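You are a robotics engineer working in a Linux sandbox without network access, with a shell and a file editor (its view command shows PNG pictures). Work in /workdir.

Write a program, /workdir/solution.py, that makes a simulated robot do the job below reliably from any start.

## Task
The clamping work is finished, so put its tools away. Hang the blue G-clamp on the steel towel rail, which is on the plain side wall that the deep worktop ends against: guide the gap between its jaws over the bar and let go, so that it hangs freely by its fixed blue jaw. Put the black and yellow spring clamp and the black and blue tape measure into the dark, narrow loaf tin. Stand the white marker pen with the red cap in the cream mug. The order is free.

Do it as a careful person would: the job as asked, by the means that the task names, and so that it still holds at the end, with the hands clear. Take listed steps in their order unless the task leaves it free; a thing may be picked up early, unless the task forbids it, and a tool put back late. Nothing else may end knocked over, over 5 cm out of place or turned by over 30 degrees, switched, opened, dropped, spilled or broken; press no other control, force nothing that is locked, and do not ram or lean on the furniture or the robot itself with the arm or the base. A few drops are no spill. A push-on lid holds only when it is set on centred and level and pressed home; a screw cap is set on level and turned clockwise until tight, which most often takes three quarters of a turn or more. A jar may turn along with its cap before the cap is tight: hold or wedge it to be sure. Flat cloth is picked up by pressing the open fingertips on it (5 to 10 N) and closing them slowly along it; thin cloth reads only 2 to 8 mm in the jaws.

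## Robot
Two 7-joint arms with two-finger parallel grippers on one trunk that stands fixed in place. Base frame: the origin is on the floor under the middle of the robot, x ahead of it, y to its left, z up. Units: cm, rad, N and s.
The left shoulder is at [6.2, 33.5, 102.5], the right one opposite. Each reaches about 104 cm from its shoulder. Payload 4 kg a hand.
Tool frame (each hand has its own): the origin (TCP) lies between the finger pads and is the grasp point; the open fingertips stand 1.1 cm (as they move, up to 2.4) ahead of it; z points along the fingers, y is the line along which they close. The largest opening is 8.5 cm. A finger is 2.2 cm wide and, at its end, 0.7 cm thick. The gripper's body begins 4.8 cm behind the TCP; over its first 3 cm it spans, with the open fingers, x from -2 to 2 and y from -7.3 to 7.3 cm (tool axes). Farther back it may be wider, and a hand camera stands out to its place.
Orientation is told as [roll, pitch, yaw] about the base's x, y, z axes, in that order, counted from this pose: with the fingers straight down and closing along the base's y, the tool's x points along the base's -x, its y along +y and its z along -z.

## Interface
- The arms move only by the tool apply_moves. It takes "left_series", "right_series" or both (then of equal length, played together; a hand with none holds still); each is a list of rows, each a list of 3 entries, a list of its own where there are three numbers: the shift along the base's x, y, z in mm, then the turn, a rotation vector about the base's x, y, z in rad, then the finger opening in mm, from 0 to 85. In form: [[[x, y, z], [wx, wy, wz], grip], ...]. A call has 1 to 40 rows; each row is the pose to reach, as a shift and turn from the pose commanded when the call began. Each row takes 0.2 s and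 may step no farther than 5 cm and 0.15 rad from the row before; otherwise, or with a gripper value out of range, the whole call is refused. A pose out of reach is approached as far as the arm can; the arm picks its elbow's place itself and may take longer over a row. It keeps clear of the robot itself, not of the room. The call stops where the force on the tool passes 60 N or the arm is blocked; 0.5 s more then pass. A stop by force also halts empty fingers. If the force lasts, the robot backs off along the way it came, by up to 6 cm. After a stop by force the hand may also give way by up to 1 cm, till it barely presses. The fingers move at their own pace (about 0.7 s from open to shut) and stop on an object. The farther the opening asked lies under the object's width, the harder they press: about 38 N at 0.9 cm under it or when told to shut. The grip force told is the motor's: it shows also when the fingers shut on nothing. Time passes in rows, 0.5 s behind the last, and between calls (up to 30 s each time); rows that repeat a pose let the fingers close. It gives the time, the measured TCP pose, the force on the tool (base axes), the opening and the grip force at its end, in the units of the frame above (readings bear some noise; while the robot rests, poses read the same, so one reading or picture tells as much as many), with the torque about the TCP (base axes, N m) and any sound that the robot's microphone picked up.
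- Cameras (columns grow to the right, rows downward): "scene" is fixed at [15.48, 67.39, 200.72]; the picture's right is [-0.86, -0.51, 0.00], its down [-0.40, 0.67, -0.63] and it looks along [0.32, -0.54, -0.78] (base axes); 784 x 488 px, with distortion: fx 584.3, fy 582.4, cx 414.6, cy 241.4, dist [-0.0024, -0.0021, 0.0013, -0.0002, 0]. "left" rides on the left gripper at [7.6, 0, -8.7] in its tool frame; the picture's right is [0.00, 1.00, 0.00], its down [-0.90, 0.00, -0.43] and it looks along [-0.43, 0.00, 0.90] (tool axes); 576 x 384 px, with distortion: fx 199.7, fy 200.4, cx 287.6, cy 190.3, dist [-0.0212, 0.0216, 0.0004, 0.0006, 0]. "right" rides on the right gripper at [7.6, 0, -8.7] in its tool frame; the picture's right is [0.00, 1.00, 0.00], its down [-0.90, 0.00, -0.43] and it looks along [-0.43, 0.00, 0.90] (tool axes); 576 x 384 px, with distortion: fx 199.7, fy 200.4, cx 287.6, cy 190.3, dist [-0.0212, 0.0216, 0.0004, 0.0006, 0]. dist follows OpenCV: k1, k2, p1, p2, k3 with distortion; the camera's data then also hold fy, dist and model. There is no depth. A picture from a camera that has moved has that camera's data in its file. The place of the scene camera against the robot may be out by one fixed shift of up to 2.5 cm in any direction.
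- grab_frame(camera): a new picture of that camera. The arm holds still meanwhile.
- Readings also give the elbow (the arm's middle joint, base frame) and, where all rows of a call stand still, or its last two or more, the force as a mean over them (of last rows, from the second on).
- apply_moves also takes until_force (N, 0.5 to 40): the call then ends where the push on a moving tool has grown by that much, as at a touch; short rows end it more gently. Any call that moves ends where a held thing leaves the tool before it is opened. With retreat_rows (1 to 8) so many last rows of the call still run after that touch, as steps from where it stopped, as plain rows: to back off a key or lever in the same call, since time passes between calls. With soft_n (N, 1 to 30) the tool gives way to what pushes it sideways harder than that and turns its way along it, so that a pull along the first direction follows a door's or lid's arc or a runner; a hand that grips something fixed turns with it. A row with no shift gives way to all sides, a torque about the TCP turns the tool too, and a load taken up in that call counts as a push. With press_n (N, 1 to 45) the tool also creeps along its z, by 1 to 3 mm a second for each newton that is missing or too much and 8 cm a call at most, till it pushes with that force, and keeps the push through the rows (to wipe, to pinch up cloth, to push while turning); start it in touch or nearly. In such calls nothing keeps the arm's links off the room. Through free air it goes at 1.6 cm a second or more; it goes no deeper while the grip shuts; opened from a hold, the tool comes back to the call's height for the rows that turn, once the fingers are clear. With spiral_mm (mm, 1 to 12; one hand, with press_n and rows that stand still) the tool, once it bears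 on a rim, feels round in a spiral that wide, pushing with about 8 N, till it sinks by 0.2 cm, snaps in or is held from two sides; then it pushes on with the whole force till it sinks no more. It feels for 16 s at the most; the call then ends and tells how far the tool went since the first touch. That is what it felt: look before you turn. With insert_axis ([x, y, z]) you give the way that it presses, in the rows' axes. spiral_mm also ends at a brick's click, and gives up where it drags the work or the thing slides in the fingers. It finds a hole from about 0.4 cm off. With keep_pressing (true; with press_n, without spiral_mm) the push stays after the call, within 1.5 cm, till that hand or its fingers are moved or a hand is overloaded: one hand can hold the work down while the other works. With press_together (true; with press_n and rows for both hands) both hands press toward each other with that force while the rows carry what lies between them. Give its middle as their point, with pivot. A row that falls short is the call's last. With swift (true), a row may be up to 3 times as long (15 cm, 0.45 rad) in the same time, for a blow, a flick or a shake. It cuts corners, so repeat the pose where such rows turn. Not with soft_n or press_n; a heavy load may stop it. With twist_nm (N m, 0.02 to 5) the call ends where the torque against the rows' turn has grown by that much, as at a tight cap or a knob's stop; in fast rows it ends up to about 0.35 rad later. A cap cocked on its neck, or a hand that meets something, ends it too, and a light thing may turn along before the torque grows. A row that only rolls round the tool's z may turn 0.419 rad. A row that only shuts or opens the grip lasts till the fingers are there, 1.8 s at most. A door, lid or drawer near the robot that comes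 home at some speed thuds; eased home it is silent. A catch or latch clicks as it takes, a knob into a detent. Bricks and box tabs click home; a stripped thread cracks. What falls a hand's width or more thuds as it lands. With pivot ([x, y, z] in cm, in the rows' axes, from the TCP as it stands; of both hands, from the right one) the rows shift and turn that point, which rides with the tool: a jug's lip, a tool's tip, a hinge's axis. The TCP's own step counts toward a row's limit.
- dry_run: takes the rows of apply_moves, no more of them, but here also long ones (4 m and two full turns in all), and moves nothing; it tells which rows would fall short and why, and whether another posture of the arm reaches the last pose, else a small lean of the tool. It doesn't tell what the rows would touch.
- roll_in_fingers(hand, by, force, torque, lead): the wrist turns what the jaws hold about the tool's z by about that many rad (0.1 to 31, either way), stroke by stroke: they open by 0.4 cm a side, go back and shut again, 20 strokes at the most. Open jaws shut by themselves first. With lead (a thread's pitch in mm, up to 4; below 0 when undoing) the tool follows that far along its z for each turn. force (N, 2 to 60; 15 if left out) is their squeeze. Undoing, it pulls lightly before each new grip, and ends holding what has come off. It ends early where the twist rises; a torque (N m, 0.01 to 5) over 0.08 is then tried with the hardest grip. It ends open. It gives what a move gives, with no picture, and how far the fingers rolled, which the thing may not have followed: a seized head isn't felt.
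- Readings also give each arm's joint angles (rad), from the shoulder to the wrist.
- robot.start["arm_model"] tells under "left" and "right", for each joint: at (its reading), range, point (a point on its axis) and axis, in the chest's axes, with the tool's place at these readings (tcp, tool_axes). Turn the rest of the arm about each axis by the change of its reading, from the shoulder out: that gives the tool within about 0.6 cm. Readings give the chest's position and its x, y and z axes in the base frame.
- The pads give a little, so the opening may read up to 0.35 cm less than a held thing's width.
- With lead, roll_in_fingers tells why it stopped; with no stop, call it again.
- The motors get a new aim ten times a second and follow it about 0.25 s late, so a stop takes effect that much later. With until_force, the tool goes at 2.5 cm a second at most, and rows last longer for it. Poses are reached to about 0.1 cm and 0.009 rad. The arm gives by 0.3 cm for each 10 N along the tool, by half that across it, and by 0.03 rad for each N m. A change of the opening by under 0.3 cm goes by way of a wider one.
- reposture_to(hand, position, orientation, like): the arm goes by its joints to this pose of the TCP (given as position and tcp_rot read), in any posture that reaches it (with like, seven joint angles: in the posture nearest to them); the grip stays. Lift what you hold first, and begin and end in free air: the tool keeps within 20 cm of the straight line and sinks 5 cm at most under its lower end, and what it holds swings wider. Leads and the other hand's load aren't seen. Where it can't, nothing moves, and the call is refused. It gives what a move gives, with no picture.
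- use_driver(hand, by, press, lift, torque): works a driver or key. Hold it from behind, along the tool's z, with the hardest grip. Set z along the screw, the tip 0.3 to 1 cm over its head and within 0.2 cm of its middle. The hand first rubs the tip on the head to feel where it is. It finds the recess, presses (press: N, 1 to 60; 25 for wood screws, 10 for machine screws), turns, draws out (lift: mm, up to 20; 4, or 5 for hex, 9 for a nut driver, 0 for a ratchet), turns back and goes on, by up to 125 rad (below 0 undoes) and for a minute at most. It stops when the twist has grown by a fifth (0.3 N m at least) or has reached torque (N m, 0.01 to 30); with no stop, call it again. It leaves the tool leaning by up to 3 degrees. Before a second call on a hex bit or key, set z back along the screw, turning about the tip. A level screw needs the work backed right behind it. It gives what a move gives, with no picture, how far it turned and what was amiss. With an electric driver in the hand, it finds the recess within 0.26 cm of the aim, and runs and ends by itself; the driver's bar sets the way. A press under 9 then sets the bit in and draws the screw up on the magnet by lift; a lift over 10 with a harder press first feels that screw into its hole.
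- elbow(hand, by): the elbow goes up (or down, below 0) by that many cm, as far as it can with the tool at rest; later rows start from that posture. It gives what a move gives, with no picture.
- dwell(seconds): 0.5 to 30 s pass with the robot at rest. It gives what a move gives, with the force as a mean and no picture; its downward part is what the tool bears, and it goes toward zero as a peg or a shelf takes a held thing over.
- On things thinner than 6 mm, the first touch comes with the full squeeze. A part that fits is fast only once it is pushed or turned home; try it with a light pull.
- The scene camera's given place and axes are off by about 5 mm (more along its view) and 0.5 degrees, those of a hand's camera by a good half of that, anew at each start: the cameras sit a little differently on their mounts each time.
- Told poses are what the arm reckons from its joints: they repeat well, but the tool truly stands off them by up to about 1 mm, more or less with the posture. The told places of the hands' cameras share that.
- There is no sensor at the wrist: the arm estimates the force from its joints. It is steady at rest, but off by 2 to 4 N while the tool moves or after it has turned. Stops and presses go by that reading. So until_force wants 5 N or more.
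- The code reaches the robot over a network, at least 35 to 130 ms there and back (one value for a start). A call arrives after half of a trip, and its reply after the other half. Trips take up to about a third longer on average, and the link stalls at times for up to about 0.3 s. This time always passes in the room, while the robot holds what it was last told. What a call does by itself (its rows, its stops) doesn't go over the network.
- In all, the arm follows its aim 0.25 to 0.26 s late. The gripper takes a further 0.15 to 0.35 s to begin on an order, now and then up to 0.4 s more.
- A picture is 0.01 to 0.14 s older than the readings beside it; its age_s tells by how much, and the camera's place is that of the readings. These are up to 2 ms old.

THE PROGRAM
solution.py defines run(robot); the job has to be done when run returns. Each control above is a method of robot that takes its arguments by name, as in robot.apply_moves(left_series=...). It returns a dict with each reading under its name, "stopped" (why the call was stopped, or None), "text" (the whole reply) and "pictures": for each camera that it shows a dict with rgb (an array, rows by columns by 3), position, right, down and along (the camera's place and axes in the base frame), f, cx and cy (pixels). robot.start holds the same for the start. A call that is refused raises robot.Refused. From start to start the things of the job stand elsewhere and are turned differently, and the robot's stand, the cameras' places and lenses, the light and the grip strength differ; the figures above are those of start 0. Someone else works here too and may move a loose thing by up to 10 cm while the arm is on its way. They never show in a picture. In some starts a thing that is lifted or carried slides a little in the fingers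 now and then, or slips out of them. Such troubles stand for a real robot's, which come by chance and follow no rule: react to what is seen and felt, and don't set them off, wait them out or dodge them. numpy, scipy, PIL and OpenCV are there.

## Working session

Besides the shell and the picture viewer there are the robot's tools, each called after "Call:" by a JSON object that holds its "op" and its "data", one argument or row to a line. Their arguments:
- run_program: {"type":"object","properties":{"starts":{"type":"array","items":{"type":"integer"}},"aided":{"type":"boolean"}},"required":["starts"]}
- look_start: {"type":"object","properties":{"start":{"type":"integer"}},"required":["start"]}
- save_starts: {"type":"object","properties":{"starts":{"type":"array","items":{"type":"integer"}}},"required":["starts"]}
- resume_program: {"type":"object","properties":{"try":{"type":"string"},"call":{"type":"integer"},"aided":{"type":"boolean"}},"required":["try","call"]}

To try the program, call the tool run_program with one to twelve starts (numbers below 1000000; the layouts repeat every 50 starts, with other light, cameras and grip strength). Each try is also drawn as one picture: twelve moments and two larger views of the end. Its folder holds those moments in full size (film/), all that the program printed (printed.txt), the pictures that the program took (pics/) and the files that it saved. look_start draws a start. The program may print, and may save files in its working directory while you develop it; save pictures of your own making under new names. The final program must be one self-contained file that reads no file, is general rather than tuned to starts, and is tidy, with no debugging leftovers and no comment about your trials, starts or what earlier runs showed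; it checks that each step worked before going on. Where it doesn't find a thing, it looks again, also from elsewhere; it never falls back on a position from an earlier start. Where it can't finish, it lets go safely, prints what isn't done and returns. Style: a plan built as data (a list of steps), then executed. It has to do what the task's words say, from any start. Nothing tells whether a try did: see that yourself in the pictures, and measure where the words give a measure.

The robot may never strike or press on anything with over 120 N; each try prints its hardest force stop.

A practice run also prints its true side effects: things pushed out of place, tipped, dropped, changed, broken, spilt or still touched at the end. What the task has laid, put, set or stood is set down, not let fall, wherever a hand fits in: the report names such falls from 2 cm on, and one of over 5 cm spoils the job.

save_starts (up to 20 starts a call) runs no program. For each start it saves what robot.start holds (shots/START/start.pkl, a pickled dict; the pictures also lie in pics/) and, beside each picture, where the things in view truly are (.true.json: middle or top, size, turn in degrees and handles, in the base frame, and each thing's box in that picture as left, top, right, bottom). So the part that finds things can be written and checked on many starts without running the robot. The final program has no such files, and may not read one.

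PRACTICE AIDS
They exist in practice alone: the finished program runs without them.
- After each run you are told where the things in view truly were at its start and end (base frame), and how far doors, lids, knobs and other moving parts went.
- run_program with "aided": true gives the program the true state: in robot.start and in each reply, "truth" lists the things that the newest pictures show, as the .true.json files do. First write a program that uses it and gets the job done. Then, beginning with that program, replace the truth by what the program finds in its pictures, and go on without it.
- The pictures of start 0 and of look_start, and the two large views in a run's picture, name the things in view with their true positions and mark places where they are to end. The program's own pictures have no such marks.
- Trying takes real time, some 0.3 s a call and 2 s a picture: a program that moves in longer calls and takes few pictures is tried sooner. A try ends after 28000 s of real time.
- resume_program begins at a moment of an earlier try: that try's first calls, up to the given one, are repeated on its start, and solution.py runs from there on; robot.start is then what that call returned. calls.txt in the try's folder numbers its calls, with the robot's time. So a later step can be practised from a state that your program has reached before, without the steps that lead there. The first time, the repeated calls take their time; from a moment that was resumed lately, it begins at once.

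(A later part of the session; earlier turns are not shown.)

Call:
{"op": "run_program", "data": {
  "starts": [10,11,18,19,20,21,22,24,25,26,27,30],
  "aided": true
}}

```text
start 10: the program ran to its end; ended at 600 s after 264 calls; force stops 0; side effects: none; picture: runs/021_start10/film.png
truly, at the start (base frame, cm): spring clamp middle [55.2, 26.6, 91.2], turned 128.0 degrees; loaf tin middle [55.8, 41.7, 93.5], turned -45.0 degrees; tape measure middle [34.3, 42.6, 93.3], turned -63.0 degrees; marker pen middle [24.9, 64.6, 90.9], turned 76.0 degrees; mug top [36.2, 56.4, 90.7], turned -53.0 degrees; g clamp middle [72.8, 14.6, 91.3], turned 36.0 degrees; towel rail top [72.5, -51.2, 110.7], turned -45.0 degrees; mug middle [37.3, 55.0, 94.7], turned -53.0 degrees
truly, at the end (base frame, cm): spring clamp middle [53.6, 41.8, 91.6], turned 133.0 degrees; loaf tin middle [56.5, 41.1, 93.5], turned -43.0 degrees; tape measure middle [60.6, 37.1, 93.7], turned -40.0 degrees; marker pen middle [36.0, 58.2, 97.3], turned 103.0 degrees; g clamp middle [72.6, 14.3, 91.3], turned 1.0 degrees; towel rail top [72.5, -51.2, 110.7], turned -45.0 degrees; mug middle [37.3, 55.0, 94.7], turned -53.0 degrees
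truly, parts that move: spare battery release button turns from 0 (shut) to 14 (open) degrees: -0 at the start, -0 to -0 on the way, -0 at the end; top tool drawer slides from 0 (shut) to 420 (open) mm: 0 at the start, 0 to 0 on the way, 0 at the end; meter dial turns from 0 (shut) to 165 (open) degrees: 0 at the start, 0 to 0 on the way, 0 at the end; second tool drawer slides from 0 (shut) to 420 (open) mm: 0 at the start, 0 to 0 on the way, 0 at the end; cleaning cupboard left door turns from 0 (shut) to 100 (open) degrees: 0 at the start, 0 to 0 on the way, 0 at the end
f.plan_delivery(home), home), home)
                             ~~~~~~~~~~~~~~~~~~^^^^^^
  File "solution.py", line 2023, in plan_delivery
    passing = self.planner.handover(hand, home, limit, last=passes_left == 1) if passes_left and limit > HANDOVER_COST + 1.5 else None
              ~~~~~~~~~~~~~~~~~~~~~^^^^^^^^^^^^^^^^^^^^^^^^^^^^^^^^^^^^^^^^^^
  File "solution.py", line 2179, in g
    if after: after(self, r, *a, **k)
              ~~~~~^^^^^^^^^^^^^^^^^^
TypeError: <lambda>() got an unexpected keyword argument 'last'

hang the G-clamp on the towel rail: <lambda>() got an unexpected keyword argument 'last'
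BUG Traceback (most recent call last):
  File "solution.py", line 1790, in carry_out
    step.action(self, *step.subjects)
    ~~~~~~~~~~~^^^^^^^^^^^^^^^^^^^^^^
  File "solution.py", line 2110, in put_away
    self.deliver(home)
    ~~~~~~~~~~~~^^^^^^
  File "solution.py", line 2085, in deliver
    self.let_go(self.line_up(self.plan_delivery(home), home), home)
                             ~~~~~~~~~~~~~~~~~~^^^^^^
  File "solution.py", line 2023, in plan_delivery
    passing = self.planner.handover(hand, home, limit, last=passes_left == 1) if passes_left and limit > HANDOVER_COST + 1.5 else None
              ~~~~~~~~~~~~~~~~~~~~~^^^^^^^^^^^^^^^^^^^^^^^^^^^^^^^^^^^^^^^^^^
  File "solution.py", line 2179, in g
    if after: after(self, r, *a, **k)
              ~~~~~^^^^^^^^^^^^^^^^^^
TypeError: <lambda>() got an unexpected keyword argument 'last'

hang the G-clamp on the towel rail: <lambda>() got an unexpected keyword argument 'last'
BUG Traceback (most recent call last):
  File "solution.py", line 1790, in carry_out
    step.action(self, *step.subjects)
    ~~~~~~~~~~~^^^^^^^^^^^^^^^^^^^^^^
  File "solution.py", line 2110, in put_away
    self.deliver(home)
    ~~~~~~~~~~~~^^^^^^
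  File "solution.py", line 2085, in deliver
    self.let_go(self.line_up(self.plan_delivery(home), home), home)
                             ~~~~~~~~~~~~~~~~~~^^^^^^
  File "solution.py", line 2023, in plan_delivery
    passing = self.planner.handover(hand, home, limit, last=passes_left == 1) if passes_left and limit > HANDOVER_COST + 1.5 else None
              ~~~~~~~~~~~~~~~~~~~~~^^^^^^^^^^^^^^^^^^^^^^^^^^^^^^^^^^^^^^^^^^
  File "solution.py", line 2179, in g
    if after: after(self, r, *a, **k)
              ~~~~~^^^^^^^^^^^^^^^^^^
TypeError: <lambda>() got an unexpected keyword argument 'last'

Not done: hang the G-clamp on the towel rail
sim time 600 pictures 82

start 11: the program ran to its end; ended at 362 s after 161 calls; force stops 0; side effects: none; picture: runs/021_start11/film.png
truly, at the start (base frame, cm): spring clamp middle [48.0, 26.6, 91.2], turned -45.0 degrees; loaf tin middle [48.8, 41.7, 93.5], turned -45.0 degrees; tape measure middle [35.1, 34.6, 93.3], turned -72.0 degrees; marker pen middle [9.0, 56.9, 90.9], turned -44.0 degrees; mug top [30.3, 54.1, 90.7], turned 14.0 degrees; g clamp middle [71.1, 13.3, 91.3], turned 128.0 degrees; towel rail top [65.4, -51.3, 110.7], turned -45.0 degrees; mug middle [32.1, 54.5, 94.7], turned 14.0 degrees
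truly, at the end (base frame, cm): spring clamp middle [52.6, 41.7, 91.6], turned -38.0 degrees; loaf tin middle [48.8, 41.7, 93.5], turned -45.0 degrees; tape measure middle [44.6, 46.0, 93.7], turned -47.0 degrees; marker pen middle [31.5, 52.9, 97.2], turned -36.0 degrees; mug top [30.3, 54.1, 90.7], turned 14.0 degrees; g clamp middle [61.5, -55.9, 103.2], turned -47.0 degrees; towel rail top [65.4, -51.3, 110.7], turned -45.0 degrees; mug middle [32.1, 54.5, 94.7], turned 14.0 degrees
truly, parts that move: spare battery release button turns from 0 (shut) to 14 (open) degrees: -0 at the start, -0 to -0 on the way, -0 at the end; top tool drawer slides from 0 (shut) to 420 (open) mm: 0 at the start, 0 to 0 on the way, 0 at the end; meter dial turns from 0 (shut) to 165 (open) degrees: 0 at the start, 0 to 0 on the way, 0 at the end; second tool drawer slides from 0 (shut) to 420 (open) mm: 0 at the start, 0 to 0 on the way, 0 at the end
All the tools are put away.
sim time 362 pictures 38

start 18: the program ran to its end; ended at 560 s after 235 calls; force stops 0; side effects: none; picture: runs/021_start18/film.png
truly, at the start (base frame, cm): spring clamp middle [47.9, 40.7, 91.2], turned -45.0 degrees; loaf tin middle [48.8, 55.9, 93.5], turned -45.0 degrees; tape measure middle [34.8, 53.9, 93.3], turned -49.0 degrees; marker pen middle [17.6, 79.9, 90.9], turned -20.0 degrees; mug top [31.5, 65.9, 90.7], turned 52.0 degrees; g clamp middle [66.7, 26.4, 91.3], turned 3.0 degrees; towel rail top [65.4, -37.1, 110.7], turned -45.0 degrees; mug middle [32.6, 67.3, 94.7], turned 52.0 degrees; 13 amp fuse middle [45.1, 71.7, 90.3], turned 35.0 degrees
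truly, at the end (base frame, cm): spring clamp middle [44.8, 57.0, 91.6], turned 135.0 degrees; loaf tin middle [48.3, 56.3, 93.5], turned -45.0 degrees; tape measure middle [53.6, 50.0, 93.7], turned -138.0 degrees; marker pen middle [30.7, 66.0, 97.4], turned -9.0 degrees; mug top [31.5, 65.9, 90.7], turned 52.0 degrees; g clamp middle [75.6, 23.5, 91.3], turned 30.0 degrees; towel rail top [65.4, -37.1, 110.7], turned -45.0 degrees
truly, parts that move: spare battery release button turns from 0 (shut) to 14 (open) degrees: -0 at the start, -0 to -0 on the way, -0 at the end; spray bottle trigger turns from 0 (shut) to 20 (open) degrees: -0 at the start, -0 to -0 on the way, -0 at the end; top tool drawer slides from 0 (shut) to 420 (open) mm: 0 at the start, 0 to 0 on the way, 0 at the end; second tool drawer slides from 0 (shut) to 420 (open) mm: 0 at the start, 0 to 0 on the way, 0 at the end; meter dial turns from 0 (shut) to 165 (open) degrees: 0 at the start, 0 to 0 on the way, 0 at the end
f.plan_delivery(home), home), home)
                             ~~~~~~~~~~~~~~~~~~^^^^^^
  File "solution.py", line 2023, in plan_delivery
    passing = self.planner.handover(hand, home, limit, last=passes_left == 1) if passes_left and limit > HANDOVER_COST + 1.5 else None
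              ~~~~~~~~~~~~~~~~~~~~~^^^^^^^^^^^^^^^^^^^^^^^^^^^^^^^^^^^^^^^^^^
  File "solution.py", line 2179, in g
    if after: after(self, r, *a, **k)
              ~~~~~^^^^^^^^^^^^^^^^^^
TypeError: <lambda>() got an unexpected keyword argument 'last'

hang the G-clamp on the towel rail: <lambda>() got an unexpected keyword argument 'last'
BUG Traceback (most recent call last):
  File "solution.py", line 1790, in carry_out
    step.action(self, *step.subjects)
    ~~~~~~~~~~~^^^^^^^^^^^^^^^^^^^^^^
  File "solution.py", line 2110, in put_away
    self.deliver(home)
    ~~~~~~~~~~~~^^^^^^
  File "solution.py", line 2085, in deliver
    self.let_go(self.line_up(self.plan_delivery(home), home), home)
                             ~~~~~~~~~~~~~~~~~~^^^^^^
  File "solution.py", line 2023, in plan_delivery
    passing = self.planner.handover(hand, home, limit, last=passes_left == 1) if passes_left and limit > HANDOVER_COST + 1.5 else None
              ~~~~~~~~~~~~~~~~~~~~~^^^^^^^^^^^^^^^^^^^^^^^^^^^^^^^^^^^^^^^^^^
  File "solution.py", line 2179, in g
    if after: after(self, r, *a, **k)
              ~~~~~^^^^^^^^^^^^^^^^^^
TypeError: <lambda>() got an unexpected keyword argument 'last'

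hang the G-clamp on the towel rail: <lambda>() got an unexpected keyword argument 'last'
BUG Traceback (most recent call last):
  File "solution.py", line 1790, in carry_out
    step.action(self, *step.subjects)
    ~~~~~~~~~~~^^^^^^^^^^^^^^^^^^^^^^
  File "solution.py", line 2110, in put_away
    self.deliver(home)
    ~~~~~~~~~~~~^^^^^^
  File "solution.py", line 2085, in deliver
    self.let_go(self.line_up(self.plan_delivery(home), home), home)
                             ~~~~~~~~~~~~~~~~~~^^^^^^
  File "solution.py", line 2023, in plan_delivery
    passing = self.planner.handover(hand, home, limit, last=passes_left == 1) if passes_left and limit > HANDOVER_COST + 1.5 else None
              ~~~~~~~~~~~~~~~~~~~~~^^^^^^^^^^^^^^^^^^^^^^^^^^^^^^^^^^^^^^^^^^
  File "solution.py", line 2179, in g
    if after: after(self, r, *a, **k)
              ~~~~~^^^^^^^^^^^^^^^^^^
TypeError: <lambda>() got an unexpected keyword argument 'last'

Not done: hang the G-clamp on the towel rail
sim time 560 pictures 70

start 19: the program ran to its end; ended at 624 s after 232 calls; force stops 0; side effects: none; picture: runs/021_start19/film.png
truly, at the start (base frame, cm): spring clamp middle [57.7, 9.8, 91.2], turned -90.0 degrees; loaf tin middle [69.0, 20.0, 93.5], turned -90.0 degrees; tape measure middle [57.8, 27.4, 93.3], turned -86.0 degrees; marker pen middle [63.5, 44.7, 90.9], turned -57.0 degrees; mug top [60.4, 63.3, 90.7], turned -36.0 degrees; g clamp middle [63.0, -13.6, 91.3], turned -2.0 degrees; towel rail top [15.0, -57.5, 110.7], turned -90.0 degrees
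truly, at the end (base frame, cm): spring clamp middle [71.6, 16.9, 91.6], turned -89.0 degrees; loaf tin middle [69.0, 19.8, 93.5], turned -90.0 degrees; tape measure middle [68.6, 26.4, 93.7], turned 1.0 degrees; marker pen middle [60.7, 63.1, 97.4], turned -25.0 degrees; g clamp middle [63.0, -13.8, 91.3], turned 0.0 degrees; towel rail top [15.0, -57.5, 110.7], turned -90.0 degrees
truly, parts that move: meter dial turns from 0 (shut) to 165 (open) degrees: 0 at the start, 0 to 0 on the way, 0 at the end; spare battery release button turns from 0 (shut) to 14 (open) degrees: -0 at the start, -0 to -0 on the way, -0 at the end; cleaning cupboard left door turns from 0 (shut) to 100 (open) degrees: 0 at the start, 0 to 0 on the way, 0 at the end; top tool drawer slides from 0 (shut) to 420 (open) mm: 0 at the start, 0 to 0 on the way, 0 at the end
f.plan_delivery(home), home), home)
                             ~~~~~~~~~~~~~~~~~~^^^^^^
  File "solution.py", line 2023, in plan_delivery
    passing = self.planner.handover(hand, home, limit, last=passes_left == 1) if passes_left and limit > HANDOVER_COST + 1.5 else None
              ~~~~~~~~~~~~~~~~~~~~~^^^^^^^^^^^^^^^^^^^^^^^^^^^^^^^^^^^^^^^^^^
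  File "solution.py", line 2179, in g
    if after: after(self, r, *a, **k)
              ~~~~~^^^^^^^^^^^^^^^^^^
TypeError: <lambda>() got an unexpected keyword argument 'last'

hang the G-clamp on the towel rail: <lambda>() got an unexpected keyword argument 'last'
BUG Traceback (most recent call last):
  File "solution.py", line 1790, in carry_out
    step.action(self, *step.subjects)
    ~~~~~~~~~~~^^^^^^^^^^^^^^^^^^^^^^
  File "solution.py", line 2110, in put_away
    self.deliver(home)
    ~~~~~~~~~~~~^^^^^^
  File "solution.py", line 2085, in deliver
    self.let_go(self.line_up(self.plan_delivery(home), home), home)
                             ~~~~~~~~~~~~~~~~~~^^^^^^
  File "solution.py", line 2023, in plan_delivery
    passing = self.planner.handover(hand, home, limit, last=passes_left == 1) if passes_left and limit > HANDOVER_COST + 1.5 else None
              ~~~~~~~~~~~~~~~~~~~~~^^^^^^^^^^^^^^^^^^^^^^^^^^^^^^^^^^^^^^^^^^
  File "solution.py", line 2179, in g
    if after: after(self, r, *a, **k)
              ~~~~~^^^^^^^^^^^^^^^^^^
TypeError: <lambda>() got an unexpected keyword argument 'last'

hang the G-clamp on the towel rail: <lambda>() got an unexpected keyword argument 'last'
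BUG Traceback (most recent call last):
  File "solution.py", line 1790, in carry_out
    step.action(self, *step.subjects)
    ~~~~~~~~~~~^^^^^^^^^^^^^^^^^^^^^^
  File "solution.py", line 2110, in put_away
    self.deliver(home)
    ~~~~~~~~~~~~^^^^^^
  File "solution.py", line 2085, in deliver
    self.let_go(self.line_up(self.plan_delivery(home), home), home)
                             ~~~~~~~~~~~~~~~~~~^^^^^^
  File "solution.py", line 2023, in plan_delivery
    passing = self.planner.handover(hand, home, limit, last=passes_left == 1) if passes_left and limit > HANDOVER_COST + 1.5 else None
              ~~~~~~~~~~~~~~~~~~~~~^^^^^^^^^^^^^^^^^^^^^^^^^^^^^^^^^^^^^^^^^^
  File "solution.py", line 2179, in g
    if after: after(self, r, *a, **k)
              ~~~~~^^^^^^^^^^^^^^^^^^
TypeError: <lambda>() got an unexpected keyword argument 'last'

Not done: hang the G-clamp on the towel rail
sim time 624 pictures 71

start 20: the program ran to its end; ended at 480 s after 212 calls; force stops 0; side effects: none; picture: runs/021_start20/film.png
truly, at the start (base frame, cm): spring clamp middle [69.2, 26.6, 91.2], turned -45.0 degrees; loaf tin middle [70.0, 41.7, 93.5], turned -45.0 degrees; tape measure middle [53.8, 36.8, 93.3], turned -65.0 degrees; marker pen middle [45.0, 67.0, 90.9], turned -74.0 degrees; mug top [51.9, 50.9, 90.7], turned 139.0 degrees; g clamp middle [90.7, 11.0, 91.3], turned 167.0 degrees; towel rail top [86.6, -51.2, 110.7], turned -45.0 degrees
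truly, at the end (base frame, cm): spring clamp middle [73.5, 41.2, 91.6], turned -44.0 degrees; loaf tin middle [70.0, 41.7, 93.5], turned -45.0 degrees; tape measure middle [65.8, 46.0, 93.7], turned -46.0 degrees; marker pen middle [53.1, 49.8, 97.2], turned -42.0 degrees; mug top [51.9, 50.9, 90.7], turned 139.0 degrees; g clamp middle [86.8, 11.3, 91.3], turned 150.0 degrees; towel rail top [86.6, -51.2, 110.7], turned -45.0 degrees
truly, parts that move: top tool drawer slides from 0 (shut) to 420 (open) mm: 0 at the start, 0 to 0 on the way, 0 at the end; spare battery release button turns from 0 (shut) to 14 (open) degrees: -0 at the start, -0 to -0 on the way, -0 at the end; second tool drawer slides from 0 (shut) to 420 (open) mm: 0 at the start, 0 to 0 on the way, 0 at the end; spray bottle trigger turns from 0 (shut) to 20 (open) degrees: -0 at the start, -0 to -0 on the way, -0 at the end; cleaning cupboard left door turns from 0 (shut) to 100 (open) degrees: 0 at the start, 0 to 0 on the way, 0 at the end
f.plan_delivery(home), home), home)
                             ~~~~~~~~~~~~~~~~~~^^^^^^
  File "solution.py", line 2023, in plan_delivery
    passing = self.planner.handover(hand, home, limit, last=passes_left == 1) if passes_left and limit > HANDOVER_COST + 1.5 else None
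              ~~~~~~~~~~~~~~~~~~~~~^^^^^^^^^^^^^^^^^^^^^^^^^^^^^^^^^^^^^^^^^^
  File "solution.py", line 2179, in g
    if after: after(self, r, *a, **k)
              ~~~~~^^^^^^^^^^^^^^^^^^
TypeError: <lambda>() got an unexpected keyword argument 'last'

hang the G-clamp on the towel rail: <lambda>() got an unexpected keyword argument 'last'
BUG Traceback (most recent call last):
  File "solution.py", line 1790, in carry_out
    step.action(self, *step.subjects)
    ~~~~~~~~~~~^^^^^^^^^^^^^^^^^^^^^^
  File "solution.py", line 2110, in put_away
    self.deliver(home)
    ~~~~~~~~~~~~^^^^^^
  File "solution.py", line 2085, in deliver
    self.let_go(self.line_up(self.plan_delivery(home), home), home)
                             ~~~~~~~~~~~~~~~~~~^^^^^^
  File "solution.py", line 2023, in plan_delivery
    passing = self.planner.handover(hand, home, limit, last=passes_left == 1) if passes_left and limit > HANDOVER_COST + 1.5 else None
              ~~~~~~~~~~~~~~~~~~~~~^^^^^^^^^^^^^^^^^^^^^^^^^^^^^^^^^^^^^^^^^^
  File "solution.py", line 2179, in g
    if after: after(self, r, *a, **k)
              ~~~~~^^^^^^^^^^^^^^^^^^
TypeError: <lambda>() got an unexpected keyword argument 'last'

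hang the G-clamp on the towel rail: <lambda>() got an unexpected keyword argument 'last'
BUG Traceback (most recent call last):
  File "solution.py", line 1790, in carry_out
    step.action(self, *step.subjects)
    ~~~~~~~~~~~^^^^^^^^^^^^^^^^^^^^^^
  File "solution.py", line 2110, in put_away
    self.deliver(home)
    ~~~~~~~~~~~~^^^^^^
  File "solution.py", line 2085, in deliver
    self.let_go(self.line_up(self.plan_delivery(home), home), home)
                             ~~~~~~~~~~~~~~~~~~^^^^^^
  File "solution.py", line 2023, in plan_delivery
    passing = self.planner.handover(hand, home, limit, last=passes_left == 1) if passes_left and limit > HANDOVER_COST + 1.5 else None
              ~~~~~~~~~~~~~~~~~~~~~^^^^^^^^^^^^^^^^^^^^^^^^^^^^^^^^^^^^^^^^^^
  File "solution.py", line 2179, in g
    if after: after(self, r, *a, **k)
              ~~~~~^^^^^^^^^^^^^^^^^^
TypeError: <lambda>() got an unexpected keyword argument 'last'

Not done: hang the G-clamp on the towel rail
sim time 480 pictures 67

start 21: the program ran to its end; ended at 551 s after 224 calls; force stops 0; side effects: g clamp is still touched; picture: runs/021_start21/film.png
truly, at the start (base frame, cm): spring clamp middle [62.7, -10.1, 91.2], turned -90.0 degrees; loaf tin middle [74.0, 0.0, 93.5], turned -90.0 degrees; tape measure middle [63.4, 6.0, 93.3], turned -79.0 degrees; marker pen middle [61.5, 35.5, 90.9], turned 92.0 degrees; mug top [73.1, 35.3, 90.7], turned -74.0 degrees; g clamp middle [68.3, -35.9, 91.3], turned -113.0 degrees; towel rail top [20.0, -77.5, 110.7], turned -90.0 degrees
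truly, at the end (base frame, cm): spring clamp middle [76.8, -2.4, 91.6], turned -87.0 degrees; loaf tin middle [74.1, 0.0, 93.5], turned -90.0 degrees; tape measure middle [73.8, 8.1, 93.7], turned 0.0 degrees; marker pen middle [72.5, 34.9, 97.4], turned 58.0 degrees; mug top [73.1, 35.3, 90.7], turned -74.0 degrees; g clamp middle [67.6, -26.3, 110.9], turned -98.0 degrees; towel rail top [20.0, -77.5, 110.7], turned -90.0 degrees; support batten middle [85.5, -33.0, 92.2], turned -90.0 degrees; flat bit middle [84.7, -10.3, 90.3], turned -50.0 degrees; parts dish middle [98.5, -20.0, 91.8], turned -90.0 degrees; spare battery release button middle [92.1, -53.2, 95.5], turned to -0.0 degrees (shut 0.0, open 14.0)
truly, parts that move: top tool drawer slides from 0 (shut) to 420 (open) mm: 0 at the start, 0 to 0 on the way, 0 at the end; spare battery release button turns from 0 (shut) to 14 (open) degrees: -0 at the start, -0 to -0 on the way, -0 at the end; meter dial turns from 0 (shut) to 165 (open) degrees: 0 at the start, 0 to 0 on the way, 0 at the end; cleaning cupboard left door turns from 0 (shut) to 100 (open) degrees: 0 at the start, 0 to 0 on the way, 0 at the end
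            ~~~~~~~~~~~~~~~~~~^^^^^^
  File "solution.py", line 2023, in plan_delivery
    passing = self.planner.handover(hand, home, limit, last=passes_left == 1) if passes_left and limit > HANDOVER_COST + 1.5 else None
              ~~~~~~~~~~~~~~~~~~~~~^^^^^^^^^^^^^^^^^^^^^^^^^^^^^^^^^^^^^^^^^^
  File "solution.py", line 2179, in g
    if after: after(self, r, *a, **k)
              ~~~~~^^^^^^^^^^^^^^^^^^
TypeError: <lambda>() got an unexpected keyword argument 'last'

set down what is held: <lambda>() got an unexpected keyword argument 'last'
BUG Traceback (most recent call last):
  File "solution.py", line 1790, in carry_out
    step.action(self, *step.subjects)
    ~~~~~~~~~~~^^^^^^^^^^^^^^^^^^^^^^
  File "solution.py", line 2117, in empty_hands
    self.deliver(SPARE_PLACE)
    ~~~~~~~~~~~~^^^^^^^^^^^^^
  File "solution.py", line 2085, in deliver
    self.let_go(self.line_up(self.plan_delivery(home), home), home)
                             ~~~~~~~~~~~~~~~~~~^^^^^^
  File "solution.py", line 2023, in plan_delivery
    passing = self.planner.handover(hand, home, limit, last=passes_left == 1) if passes_left and limit > HANDOVER_COST + 1.5 else None
              ~~~~~~~~~~~~~~~~~~~~~^^^^^^^^^^^^^^^^^^^^^^^^^^^^^^^^^^^^^^^^^^
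  File "solution.py", line 2179, in g
    if after: after(self, r, *a, **k)
              ~~~~~^^^^^^^^^^^^^^^^^^
TypeError: <lambda>() got an unexpected keyword argument 'last'

set down what is held: <lambda>() got an unexpected keyword argument 'last'
BUG Traceback (most recent call last):
  File "solution.py", line 1790, in carry_out
    step.action(self, *step.subjects)
    ~~~~~~~~~~~^^^^^^^^^^^^^^^^^^^^^^
  File "solution.py", line 2117, in empty_hands
    self.deliver(SPARE_PLACE)
    ~~~~~~~~~~~~^^^^^^^^^^^^^
  File "solution.py", line 2085, in deliver
    self.let_go(self.line_up(self.plan_delivery(home), home), home)
                             ~~~~~~~~~~~~~~~~~~^^^^^^
  File "solution.py", line 2023, in plan_delivery
    passing = self.planner.handover(hand, home, limit, last=passes_left == 1) if passes_left and limit > HANDOVER_COST + 1.5 else None
              ~~~~~~~~~~~~~~~~~~~~~^^^^^^^^^^^^^^^^^^^^^^^^^^^^^^^^^^^^^^^^^^
  File "solution.py", line 2179, in g
    if after: after(self, r, *a, **k)
              ~~~~~^^^^^^^^^^^^^^^^^^
TypeError: <lambda>() got an unexpected keyword argument 'last'

Not done: set down what is held; hang the G-clamp on the towel rail; take the hands clear
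sim time 503 pictures 76

start 22: the program ran to its end; ended at 164 s after 61 calls; force stops 0; side effects: g clamp is still touched; picture: runs/021_start22/film.png
truly, at the start (base frame, cm): spring clamp middle [60.8, -4.0, 91.3], turned -65.0 degrees; loaf tin middle [74.0, 5.0, 93.5], turned -90.0 degrees; tape measure middle [62.8, 25.3, 93.3], turned 71.0 degrees; marker pen middle [67.1, 42.6, 90.9], turned -28.0 degrees; mug top [74.8, 32.6, 90.7], turned -91.0 degrees; g clamp middle [67.0, -33.0, 91.3], turned 79.0 degrees; towel rail top [20.0, -72.5, 110.7], turned -90.0 degrees
truly, at the end (base frame, cm): spring clamp middle [60.8, -4.0, 91.3], turned -65.0 degrees; loaf tin middle [74.0, 5.0, 93.5], turned -90.0 degrees; tape measure middle [62.8, 25.3, 93.3], turned 71.0 degrees; marker pen middle [67.1, 42.6, 90.9], turned -28.0 degrees; mug top [74.8, 32.6, 90.7], turned -91.0 degrees; g clamp middle [73.9, -35.6, 110.9], turned 95.0 degrees; towel rail top [20.0, -72.5, 110.7], turned -90.0 degrees; middle batten screw middle [85.5, -28.0, 93.2], turned -90.0 degrees; support batten middle [85.5, -28.0, 92.2], turned -90.0 degrees; spare battery release button middle [92.1, -48.2, 95.5], turned to -0.0 degrees (shut 0.0, open 14.0); spare battery pack middle [97.0, -51.0, 93.4], turned 60.0 degrees; sponge middle [86.5, -65.0, 91.6]; case screw middle [96.6, -13.3, 90.8], turned -10.0 degrees; parts dish middle [98.5, -15.0, 91.8], turned -90.0 degrees; flat bit middle [84.7, -5.3, 90.3], turned -50.0 degrees; spray bottle trigger middle [95.8, -70.2, 112.5], turned to -0.0 degrees (shut 0.0, open 20.0)
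truly, parts that move: spare battery release button turns from 0 (shut) to 14 (open) degrees: -0 at the start, -0 to -0 on the way, -0 at the end; spray bottle trigger turns from 0 (shut) to 20 (open) degrees: -0 at the start, -0 to -0 on the way, -0 at the end
.handover(hand, home, limit, last=passes_left == 1) if passes_left and limit > HANDOVER_COST + 1.5 else None
              ~~~~~~~~~~~~~~~~~~~~~^^^^^^^^^^^^^^^^^^^^^^^^^^^^^^^^^^^^^^^^^^
  File "solution.py", line 2179, in g
    if after: after(self, r, *a, **k)
              ~~~~~^^^^^^^^^^^^^^^^^^
TypeError: <lambda>() got an unexpected keyword argument 'last'

set down what is held: <lambda>() got an unexpected keyword argument 'last'
BUG Traceback (most recent call last):
  File "solution.py", line 1790, in carry_out
    step.action(self, *step.subjects)
    ~~~~~~~~~~~^^^^^^^^^^^^^^^^^^^^^^
  File "solution.py", line 2117, in empty_hands
    self.deliver(SPARE_PLACE)
    ~~~~~~~~~~~~^^^^^^^^^^^^^
  File "solution.py", line 2085, in deliver
    self.let_go(self.line_up(self.plan_delivery(home), home), home)
                             ~~~~~~~~~~~~~~~~~~^^^^^^
  File "solution.py", line 2023, in plan_delivery
    passing = self.planner.handover(hand, home, limit, last=passes_left == 1) if passes_left and limit > HANDOVER_COST + 1.5 else None
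              ~~~~~~~~~~~~~~~~~~~~~^^^^^^^^^^^^^^^^^^^^^^^^^^^^^^^^^^^^^^^^^^
  File "solution.py", line 2179, in g
    if after: after(self, r, *a, **k)
              ~~~~~^^^^^^^^^^^^^^^^^^
TypeError: <lambda>() got an unexpected keyword argument 'last'

set down what is held: <lambda>() got an unexpected keyword argument 'last'
BUG Traceback (most recent call last):
  File "solution.py", line 1790, in carry_out
    step.action(self, *step.subjects)
    ~~~~~~~~~~~^^^^^^^^^^^^^^^^^^^^^^
  File "solution.py", line 2117, in empty_hands
    self.deliver(SPARE_PLACE)
    ~~~~~~~~~~~~^^^^^^^^^^^^^
  File "solution.py", line 2085, in deliver
    self.let_go(self.line_up(self.plan_delivery(home), home), home)
                             ~~~~~~~~~~~~~~~~~~^^^^^^
  File "solution.py", line 2023, in plan_delivery
    passing = self.planner.handover(hand, home, limit, last=passes_left == 1) if passes_left and limit > HANDOVER_COST + 1.5 else None
              ~~~~~~~~~~~~~~~~~~~~~^^^^^^^^^^^^^^^^^^^^^^^^^^^^^^^^^^^^^^^^^^
  File "solution.py", line 2179, in g
    if after: after(self, r, *a, **k)
              ~~~~~^^^^^^^^^^^^^^^^^^
TypeError: <lambda>() got an unexpected keyword argument 'last'

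Not done: set down what is held; hang the G-clamp on the towel rail; put the spring clamp into the loaf tin; put the tape measure into the loaf tin; stand the marker pen in the mug; take the hands clear
sim time 130 pictures 23

start 24: the program ran to its end; ended at 525 s after 214 calls; force stops 0; side effects: none; picture: runs/021_start24/film.png
truly, at the start (base frame, cm): spring clamp middle [51.5, 44.2, 91.2], turned -45.0 degrees; loaf tin middle [52.3, 59.4, 93.5], turned -45.0 degrees; tape measure middle [28.3, 63.0, 93.3], turned 18.0 degrees; marker pen middle [19.7, 76.2, 90.9], turned 117.0 degrees; mug top [35.8, 71.7, 90.7], turned 68.0 degrees; g clamp middle [72.7, 31.0, 91.3], turned 3.0 degrees; towel rail top [69.0, -33.6, 110.7], turned -45.0 degrees; mug middle [36.4, 73.4, 94.7], turned 68.0 degrees; 13 amp fuse middle [48.7, 75.3, 90.3], turned 35.0 degrees
truly, at the end (base frame, cm): spring clamp middle [52.0, 63.4, 91.7], turned -40.0 degrees; loaf tin middle [52.4, 59.4, 93.5], turned -45.0 degrees; tape measure middle [57.8, 54.2, 94.9], turned -51.0 degrees; marker pen middle [35.1, 73.2, 97.2], turned 118.0 degrees; mug top [35.8, 71.7, 90.7], turned 68.0 degrees; g clamp middle [72.3, 30.7, 91.3], turned 1.0 degrees; towel rail top [69.0, -33.6, 110.7], turned -45.0 degrees
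truly, parts that move: spare battery release button turns from 0 (shut) to 14 (open) degrees: -0 at the start, -0 to -0 on the way, -0 at the end; top tool drawer slides from 0 (shut) to 420 (open) mm: 0 at the start, 0 to 0 on the way, 0 at the end; cleaning cupboard left door turns from 0 (shut) to 100 (open) degrees: 0 at the start, 0 to 0 on the way, 0 at the end; meter dial turns from 0 (shut) to 165 (open) degrees: 0 at the start, 0 to 0 on the way, 0 at the end; spray bottle trigger turns from 0 (shut) to 20 (open) degrees: -0 at the start, -0 to -0 on the way, -0 at the end
f.plan_delivery(home), home), home)
                             ~~~~~~~~~~~~~~~~~~^^^^^^
  File "solution.py", line 2023, in plan_delivery
    passing = self.planner.handover(hand, home, limit, last=passes_left == 1) if passes_left and limit > HANDOVER_COST + 1.5 else None
              ~~~~~~~~~~~~~~~~~~~~~^^^^^^^^^^^^^^^^^^^^^^^^^^^^^^^^^^^^^^^^^^
  File "solution.py", line 2179, in g
    if after: after(self, r, *a, **k)
              ~~~~~^^^^^^^^^^^^^^^^^^
TypeError: <lambda>() got an unexpected keyword argument 'last'

hang the G-clamp on the towel rail: <lambda>() got an unexpected keyword argument 'last'
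BUG Traceback (most recent call last):
  File "solution.py", line 1790, in carry_out
    step.action(self, *step.subjects)
    ~~~~~~~~~~~^^^^^^^^^^^^^^^^^^^^^^
  File "solution.py", line 2110, in put_away
    self.deliver(home)
    ~~~~~~~~~~~~^^^^^^
  File "solution.py", line 2085, in deliver
    self.let_go(self.line_up(self.plan_delivery(home), home), home)
                             ~~~~~~~~~~~~~~~~~~^^^^^^
  File "solution.py", line 2023, in plan_delivery
    passing = self.planner.handover(hand, home, limit, last=passes_left == 1) if passes_left and limit > HANDOVER_COST + 1.5 else None
              ~~~~~~~~~~~~~~~~~~~~~^^^^^^^^^^^^^^^^^^^^^^^^^^^^^^^^^^^^^^^^^^
  File "solution.py", line 2179, in g
    if after: after(self, r, *a, **k)
              ~~~~~^^^^^^^^^^^^^^^^^^
TypeError: <lambda>() got an unexpected keyword argument 'last'

hang the G-clamp on the towel rail: <lambda>() got an unexpected keyword argument 'last'
BUG Traceback (most recent call last):
  File "solution.py", line 1790, in carry_out
    step.action(self, *step.subjects)
    ~~~~~~~~~~~^^^^^^^^^^^^^^^^^^^^^^
  File "solution.py", line 2110, in put_away
    self.deliver(home)
    ~~~~~~~~~~~~^^^^^^
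  File "solution.py", line 2085, in deliver
    self.let_go(self.line_up(self.plan_delivery(home), home), home)
                             ~~~~~~~~~~~~~~~~~~^^^^^^
  File "solution.py", line 2023, in plan_delivery
    passing = self.planner.handover(hand, home, limit, last=passes_left == 1) if passes_left and limit > HANDOVER_COST + 1.5 else None
              ~~~~~~~~~~~~~~~~~~~~~^^^^^^^^^^^^^^^^^^^^^^^^^^^^^^^^^^^^^^^^^^
  File "solution.py", line 2179, in g
    if after: after(self, r, *a, **k)
              ~~~~~^^^^^^^^^^^^^^^^^^
TypeError: <lambda>() got an unexpected keyword argument 'last'

Not done: hang the G-clamp on the towel rail
sim time 525 pictures 68

start 25: the program ran to its end; ended at 370 s after 160 calls; force stops 0; side effects: none; picture: runs/021_start25/film.png
truly, at the start (base frame, cm): spring clamp middle [46.6, 35.1, 91.2], turned 145.0 degrees; loaf tin middle [45.2, 52.3, 93.5], turned -45.0 degrees; tape measure middle [30.6, 50.6, 93.3], turned -78.0 degrees; marker pen middle [19.4, 61.2, 90.9], turned 142.0 degrees; mug top [23.7, 70.9, 90.7], turned -44.0 degrees; g clamp middle [65.5, 21.3, 91.3], turned 136.0 degrees; towel rail top [61.9, -40.6, 110.7], turned -45.0 degrees; flat bit middle [60.0, 52.6, 90.3], turned -5.0 degrees; 13 amp fuse middle [41.6, 68.2, 90.3], turned 35.0 degrees; mug middle [24.9, 69.7, 94.7], turned -44.0 degrees; left batten screw middle [68.9, 44.9, 93.2], turned -45.0 degrees; scorched heating element middle [56.3, 68.4, 91.4], turned -75.0 degrees
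truly, at the end (base frame, cm): spring clamp middle [46.2, 49.3, 91.6], turned 131.0 degrees; loaf tin middle [45.2, 52.4, 93.5], turned -45.0 degrees; tape measure middle [39.9, 58.0, 94.9], turned -45.0 degrees; marker pen middle [24.4, 70.9, 97.4], turned 124.0 degrees; g clamp middle [72.5, -31.0, 103.2], turned 153.0 degrees; towel rail top [61.9, -40.6, 110.7], turned -45.0 degrees
truly, parts that move: meter dial turns from 0 (shut) to 165 (open) degrees: 0 at the start, 0 to 0 on the way, 0 at the end; spare battery release button turns from 0 (shut) to 14 (open) degrees: -0 at the start, -0 to -0 on the way, -0 at the end; spray bottle trigger turns from 0 (shut) to 20 (open) degrees: -0 at the start, -0 to -0 on the way, -0 at the end; cleaning cupboard left door turns from 0 (shut) to 100 (open) degrees: 0 at the start, 0 to 0 on the way, 0 at the end; top tool drawer slides from 0 (shut) to 420 (open) mm: 0 at the start, 0 to 0 on the way, 0 at the end; second tool drawer slides from 0 (shut) to 420 (open) mm: 0 at the start, 0 to 0 on the way, 0 at the end
All the tools are put away.
sim time 370 pictures 40

start 26: the program ran to its end; ended at 586 s after 250 calls; force stops 0; side effects: none; picture: runs/021_start26/film.png
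truly, at the start (base frame, cm): spring clamp middle [55.0, 33.6, 91.2], turned -45.0 degrees; loaf tin middle [55.8, 48.8, 93.5], turned -45.0 degrees; tape measure middle [37.3, 48.7, 93.3], turned 114.0 degrees; marker pen middle [22.1, 66.3, 90.9], turned 27.0 degrees; mug top [37.7, 68.5, 90.7], turned -141.0 degrees; g clamp middle [66.4, 23.6, 91.3], turned 47.0 degrees; towel rail top [72.5, -44.2, 110.7], turned -45.0 degrees; mug middle [36.3, 67.3, 94.7], turned -141.0 degrees
truly, at the end (base frame, cm): spring clamp middle [59.5, 48.3, 91.6], turned -42.0 degrees; loaf tin middle [55.9, 48.6, 93.5], turned -45.0 degrees; tape measure middle [51.4, 52.7, 93.7], turned 134.0 degrees; marker pen middle [37.6, 68.3, 97.4], turned -7.0 degrees; mug top [37.7, 68.5, 90.7], turned -141.0 degrees; g clamp middle [77.6, 21.2, 91.3], turned 32.0 degrees; towel rail top [72.5, -44.2, 110.7], turned -45.0 degrees
truly, parts that move: meter dial turns from 0 (shut) to 165 (open) degrees: 0 at the start, 0 to 0 on the way, 0 at the end; spare battery release button turns from 0 (shut) to 14 (open) degrees: -0 at the start, -0 to -0 on the way, -0 at the end; top tool drawer slides from 0 (shut) to 420 (open) mm: 0 at the start, 0 to 0 on the way, 0 at the end; second tool drawer slides from 0 (shut) to 420 (open) mm: 0 at the start, 0 to 0 on the way, 0 at the end
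f.plan_delivery(home), home), home)
                             ~~~~~~~~~~~~~~~~~~^^^^^^
  File "solution.py", line 2023, in plan_delivery
    passing = self.planner.handover(hand, home, limit, last=passes_left == 1) if passes_left and limit > HANDOVER_COST + 1.5 else None
              ~~~~~~~~~~~~~~~~~~~~~^^^^^^^^^^^^^^^^^^^^^^^^^^^^^^^^^^^^^^^^^^
  File "solution.py", line 2179, in g
    if after: after(self, r, *a, **k)
              ~~~~~^^^^^^^^^^^^^^^^^^
TypeError: <lambda>() got an unexpected keyword argument 'last'

hang the G-clamp on the towel rail: <lambda>() got an unexpected keyword argument 'last'
BUG Traceback (most recent call last):
  File "solution.py", line 1790, in carry_out
    step.action(self, *step.subjects)
    ~~~~~~~~~~~^^^^^^^^^^^^^^^^^^^^^^
  File "solution.py", line 2110, in put_away
    self.deliver(home)
    ~~~~~~~~~~~~^^^^^^
  File "solution.py", line 2085, in deliver
    self.let_go(self.line_up(self.plan_delivery(home), home), home)
                             ~~~~~~~~~~~~~~~~~~^^^^^^
  File "solution.py", line 2023, in plan_delivery
    passing = self.planner.handover(hand, home, limit, last=passes_left == 1) if passes_left and limit > HANDOVER_COST + 1.5 else None
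              ~~~~~~~~~~~~~~~~~~~~~^^^^^^^^^^^^^^^^^^^^^^^^^^^^^^^^^^^^^^^^^^
  File "solution.py", line 2179, in g
    if after: after(self, r, *a, **k)
              ~~~~~^^^^^^^^^^^^^^^^^^
TypeError: <lambda>() got an unexpected keyword argument 'last'

hang the G-clamp on the towel rail: <lambda>() got an unexpected keyword argument 'last'
BUG Traceback (most recent call last):
  File "solution.py", line 1790, in carry_out
    step.action(self, *step.subjects)
    ~~~~~~~~~~~^^^^^^^^^^^^^^^^^^^^^^
  File "solution.py", line 2110, in put_away
    self.deliver(home)
    ~~~~~~~~~~~~^^^^^^
  File "solution.py", line 2085, in deliver
    self.let_go(self.line_up(self.plan_delivery(home), home), home)
                             ~~~~~~~~~~~~~~~~~~^^^^^^
  File "solution.py", line 2023, in plan_delivery
    passing = self.planner.handover(hand, home, limit, last=passes_left == 1) if passes_left and limit > HANDOVER_COST + 1.5 else None
              ~~~~~~~~~~~~~~~~~~~~~^^^^^^^^^^^^^^^^^^^^^^^^^^^^^^^^^^^^^^^^^^
  File "solution.py", line 2179, in g
    if after: after(self, r, *a, **k)
              ~~~~~^^^^^^^^^^^^^^^^^^
TypeError: <lambda>() got an unexpected keyword argument 'last'

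Not done: hang the G-clamp on the towel rail
sim time 586 pictures 73

start 27: the program ran to its end; ended at 519 s after 218 calls; force stops 0; side effects: none; picture: runs/021_start27/film.png
truly, at the start (base frame, cm): spring clamp middle [48.9, 40.1, 91.2], turned 134.0 degrees; loaf tin middle [48.8, 55.9, 93.5], turned -45.0 degrees; tape measure middle [49.2, 31.7, 93.3], turned 134.0 degrees; marker pen middle [32.8, 75.8, 90.9], turned 122.0 degrees; g clamp middle [67.9, 25.0, 91.3], turned -177.0 degrees; towel rail top [65.4, -37.1, 110.7], turned -45.0 degrees; 13 amp fuse middle [45.1, 71.7, 90.3], turned 35.0 degrees; flat bit middle [63.6, 56.2, 90.3], turned -5.0 degrees; mug middle [13.2, 71.7, 94.7], turned -41.0 degrees
truly, at the end (base frame, cm): spring clamp middle [52.5, 56.3, 91.6], turned -43.0 degrees; loaf tin middle [49.1, 56.1, 93.5], turned -43.0 degrees; tape measure middle [44.8, 60.6, 93.7], turned 137.0 degrees; marker pen middle [10.6, 73.9, 97.3], turned 149.0 degrees; g clamp middle [68.2, 24.7, 91.3], turned -92.0 degrees; towel rail top [65.4, -37.1, 110.7], turned -45.0 degrees
truly, parts that move: spare battery release button turns from 0 (shut) to 14 (open) degrees: -0 at the start, -0 to -0 on the way, -0 at the end; top tool drawer slides from 0 (shut) to 420 (open) mm: 0 at the start, 0 to 0 on the way, 0 at the end; cleaning cupboard left door turns from 0 (shut) to 100 (open) degrees: 0 at the start, 0 to 0 on the way, 0 at the end; meter dial turns from 0 (shut) to 165 (open) degrees: 0 at the start, 0 to 0 on the way, 0 at the end
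f.plan_delivery(home), home), home)
                             ~~~~~~~~~~~~~~~~~~^^^^^^
  File "solution.py", line 2023, in plan_delivery
    passing = self.planner.handover(hand, home, limit, last=passes_left == 1) if passes_left and limit > HANDOVER_COST + 1.5 else None
              ~~~~~~~~~~~~~~~~~~~~~^^^^^^^^^^^^^^^^^^^^^^^^^^^^^^^^^^^^^^^^^^
  File "solution.py", line 2179, in g
    if after: after(self, r, *a, **k)
              ~~~~~^^^^^^^^^^^^^^^^^^
TypeError: <lambda>() got an unexpected keyword argument 'last'

hang the G-clamp on the towel rail: <lambda>() got an unexpected keyword argument 'last'
BUG Traceback (most recent call last):
  File "solution.py", line 1790, in carry_out
    step.action(self, *step.subjects)
    ~~~~~~~~~~~^^^^^^^^^^^^^^^^^^^^^^
  File "solution.py", line 2110, in put_away
    self.deliver(home)
    ~~~~~~~~~~~~^^^^^^
  File "solution.py", line 2085, in deliver
    self.let_go(self.line_up(self.plan_delivery(home), home), home)
                             ~~~~~~~~~~~~~~~~~~^^^^^^
  File "solution.py", line 2023, in plan_delivery
    passing = self.planner.handover(hand, home, limit, last=passes_left == 1) if passes_left and limit > HANDOVER_COST + 1.5 else None
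              ~~~~~~~~~~~~~~~~~~~~~^^^^^^^^^^^^^^^^^^^^^^^^^^^^^^^^^^^^^^^^^^
  File "solution.py", line 2179, in g
    if after: after(self, r, *a, **k)
              ~~~~~^^^^^^^^^^^^^^^^^^
TypeError: <lambda>() got an unexpected keyword argument 'last'

hang the G-clamp on the towel rail: <lambda>() got an unexpected keyword argument 'last'
BUG Traceback (most recent call last):
  File "solution.py", line 1790, in carry_out
    step.action(self, *step.subjects)
    ~~~~~~~~~~~^^^^^^^^^^^^^^^^^^^^^^
  File "solution.py", line 2110, in put_away
    self.deliver(home)
    ~~~~~~~~~~~~^^^^^^
  File "solution.py", line 2085, in deliver
    self.let_go(self.line_up(self.plan_delivery(home), home), home)
                             ~~~~~~~~~~~~~~~~~~^^^^^^
  File "solution.py", line 2023, in plan_delivery
    passing = self.planner.handover(hand, home, limit, last=passes_left == 1) if passes_left and limit > HANDOVER_COST + 1.5 else None
              ~~~~~~~~~~~~~~~~~~~~~^^^^^^^^^^^^^^^^^^^^^^^^^^^^^^^^^^^^^^^^^^
  File "solution.py", line 2179, in g
    if after: after(self, r, *a, **k)
              ~~~~~^^^^^^^^^^^^^^^^^^
TypeError: <lambda>() got an unexpected keyword argument 'last'

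Not done: hang the G-clamp on the towel rail
sim time 519 pictures 69

start 30: the program ran to its end; ended at 502 s after 207 calls; force stops 0; side effects: g clamp is still touched; picture: runs/021_start30/film.png
truly, at the start (base frame, cm): spring clamp middle [62.7, -10.2, 91.2], turned -90.0 degrees; loaf tin middle [74.0, 0.0, 93.5], turned -90.0 degrees; tape measure middle [60.4, 9.1, 93.3], turned -167.0 degrees; marker pen middle [64.7, 33.1, 90.9], turned 91.0 degrees; mug top [58.2, 18.4, 90.7], turned -7.0 degrees; g clamp middle [65.0, -33.3, 91.3], turned 176.0 degrees; towel rail top [20.0, -77.5, 110.7], turned -90.0 degrees; mug middle [60.0, 18.2, 94.7], turned -7.0 degrees
truly, at the end (base frame, cm): spring clamp middle [72.4, -2.6, 91.6], turned 85.0 degrees; loaf tin middle [74.0, 0.0, 93.5], turned -90.0 degrees; tape measure middle [73.2, 6.5, 93.7], turned -175.0 degrees; marker pen middle [57.7, 17.7, 97.4], turned 49.0 degrees; g clamp middle [67.0, -34.1, 111.0], turned 149.0 degrees; towel rail top [20.0, -77.5, 110.7], turned -90.0 degrees; middle batten screw middle [85.5, -33.0, 93.2], turned -90.0 degrees; support batten middle [85.5, -33.0, 92.2], turned -90.0 degrees; right batten screw middle [85.5, -44.0, 93.2], turned -90.0 degrees; left batten screw middle [85.5, -22.0, 93.2], turned -90.0 degrees; spare battery release button middle [92.1, -53.2, 95.5], turned to -0.0 degrees (shut 0.0, open 14.0); flat bit middle [84.7, -10.3, 90.3], turned -50.0 degrees; case screw middle [98.9, -22.8, 90.8], turned -85.0 degrees; parts dish middle [98.5, -20.0, 91.8], turned -90.0 degrees; spare battery pack middle [97.0, -56.0, 93.4], turned 60.0 degrees
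truly, parts that move: spare battery release button turns from 0 (shut) to 14 (open) degrees: -0 at the start, -0 to -0 on the way, -0 at the end; top tool drawer slides from 0 (shut) to 420 (open) mm: 0 at the start, 0 to 0 on the way, 0 at the end; second tool drawer slides from 0 (shut) to 420 (open) mm: 0 at the start, 0 to 0 on the way, 0 at the end; meter dial turns from 0 (shut) to 165 (open) degrees: 0 at the start, 0 to 0 on the way, 0 at the end
            ~~~~~~~~~~~~~~~~~~^^^^^^
  File "solution.py", line 2023, in plan_delivery
    passing = self.planner.handover(hand, home, limit, last=passes_left == 1) if passes_left and limit > HANDOVER_COST + 1.5 else None
              ~~~~~~~~~~~~~~~~~~~~~^^^^^^^^^^^^^^^^^^^^^^^^^^^^^^^^^^^^^^^^^^
  File "solution.py", line 2179, in g
    if after: after(self, r, *a, **k)
              ~~~~~^^^^^^^^^^^^^^^^^^
TypeError: <lambda>() got an unexpected keyword argument 'last'

set down what is held: <lambda>() got an unexpected keyword argument 'last'
BUG Traceback (most recent call last):
  File "solution.py", line 1790, in carry_out
    step.action(self, *step.subjects)
    ~~~~~~~~~~~^^^^^^^^^^^^^^^^^^^^^^
  File "solution.py", line 2117, in empty_hands
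    self.deliver(SPARE_PLACE)
    ~~~~~~~~~~~~^^^^^^^^^^^^^
  File "solution.py", line 2085, in deliver
    self.let_go(self.line_up(self.plan_delivery(home), home), home)
                             ~~~~~~~~~~~~~~~~~~^^^^^^
  File "solution.py", line 2023, in plan_delivery
    passing = self.planner.handover(hand, home, limit, last=passes_left == 1) if passes_left and limit > HANDOVER_COST + 1.5 else None
              ~~~~~~~~~~~~~~~~~~~~~^^^^^^^^^^^^^^^^^^^^^^^^^^^^^^^^^^^^^^^^^^
  File "solution.py", line 2179, in g
    if after: after(self, r, *a, **k)
              ~~~~~^^^^^^^^^^^^^^^^^^
TypeError: <lambda>() got an unexpected keyword argument 'last'

set down what is held: <lambda>() got an unexpected keyword argument 'last'
BUG Traceback (most recent call last):
  File "solution.py", line 1790, in carry_out
    step.action(self, *step.subjects)
    ~~~~~~~~~~~^^^^^^^^^^^^^^^^^^^^^^
  File "solution.py", line 2117, in empty_hands
    self.deliver(SPARE_PLACE)
    ~~~~~~~~~~~~^^^^^^^^^^^^^
  File "solution.py", line 2085, in deliver
    self.let_go(self.line_up(self.plan_delivery(home), home), home)
                             ~~~~~~~~~~~~~~~~~~^^^^^^
  File "solution.py", line 2023, in plan_delivery
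    passing = self.planner.handover(hand, home, limit, last=passes_left == 1) if passes_left and limit > HANDOVER_COST + 1.5 else None
              ~~~~~~~~~~~~~~~~~~~~~^^^^^^^^^^^^^^^^^^^^^^^^^^^^^^^^^^^^^^^^^^
  File "solution.py", line 2179, in g
    if after: after(self, r, *a, **k)
              ~~~~~^^^^^^^^^^^^^^^^^^
TypeError: <lambda>() got an unexpected keyword argument 'last'

Not done: set down what is held; hang the G-clamp on the towel rail; take the hands clear
sim time 464 pictures 68
```

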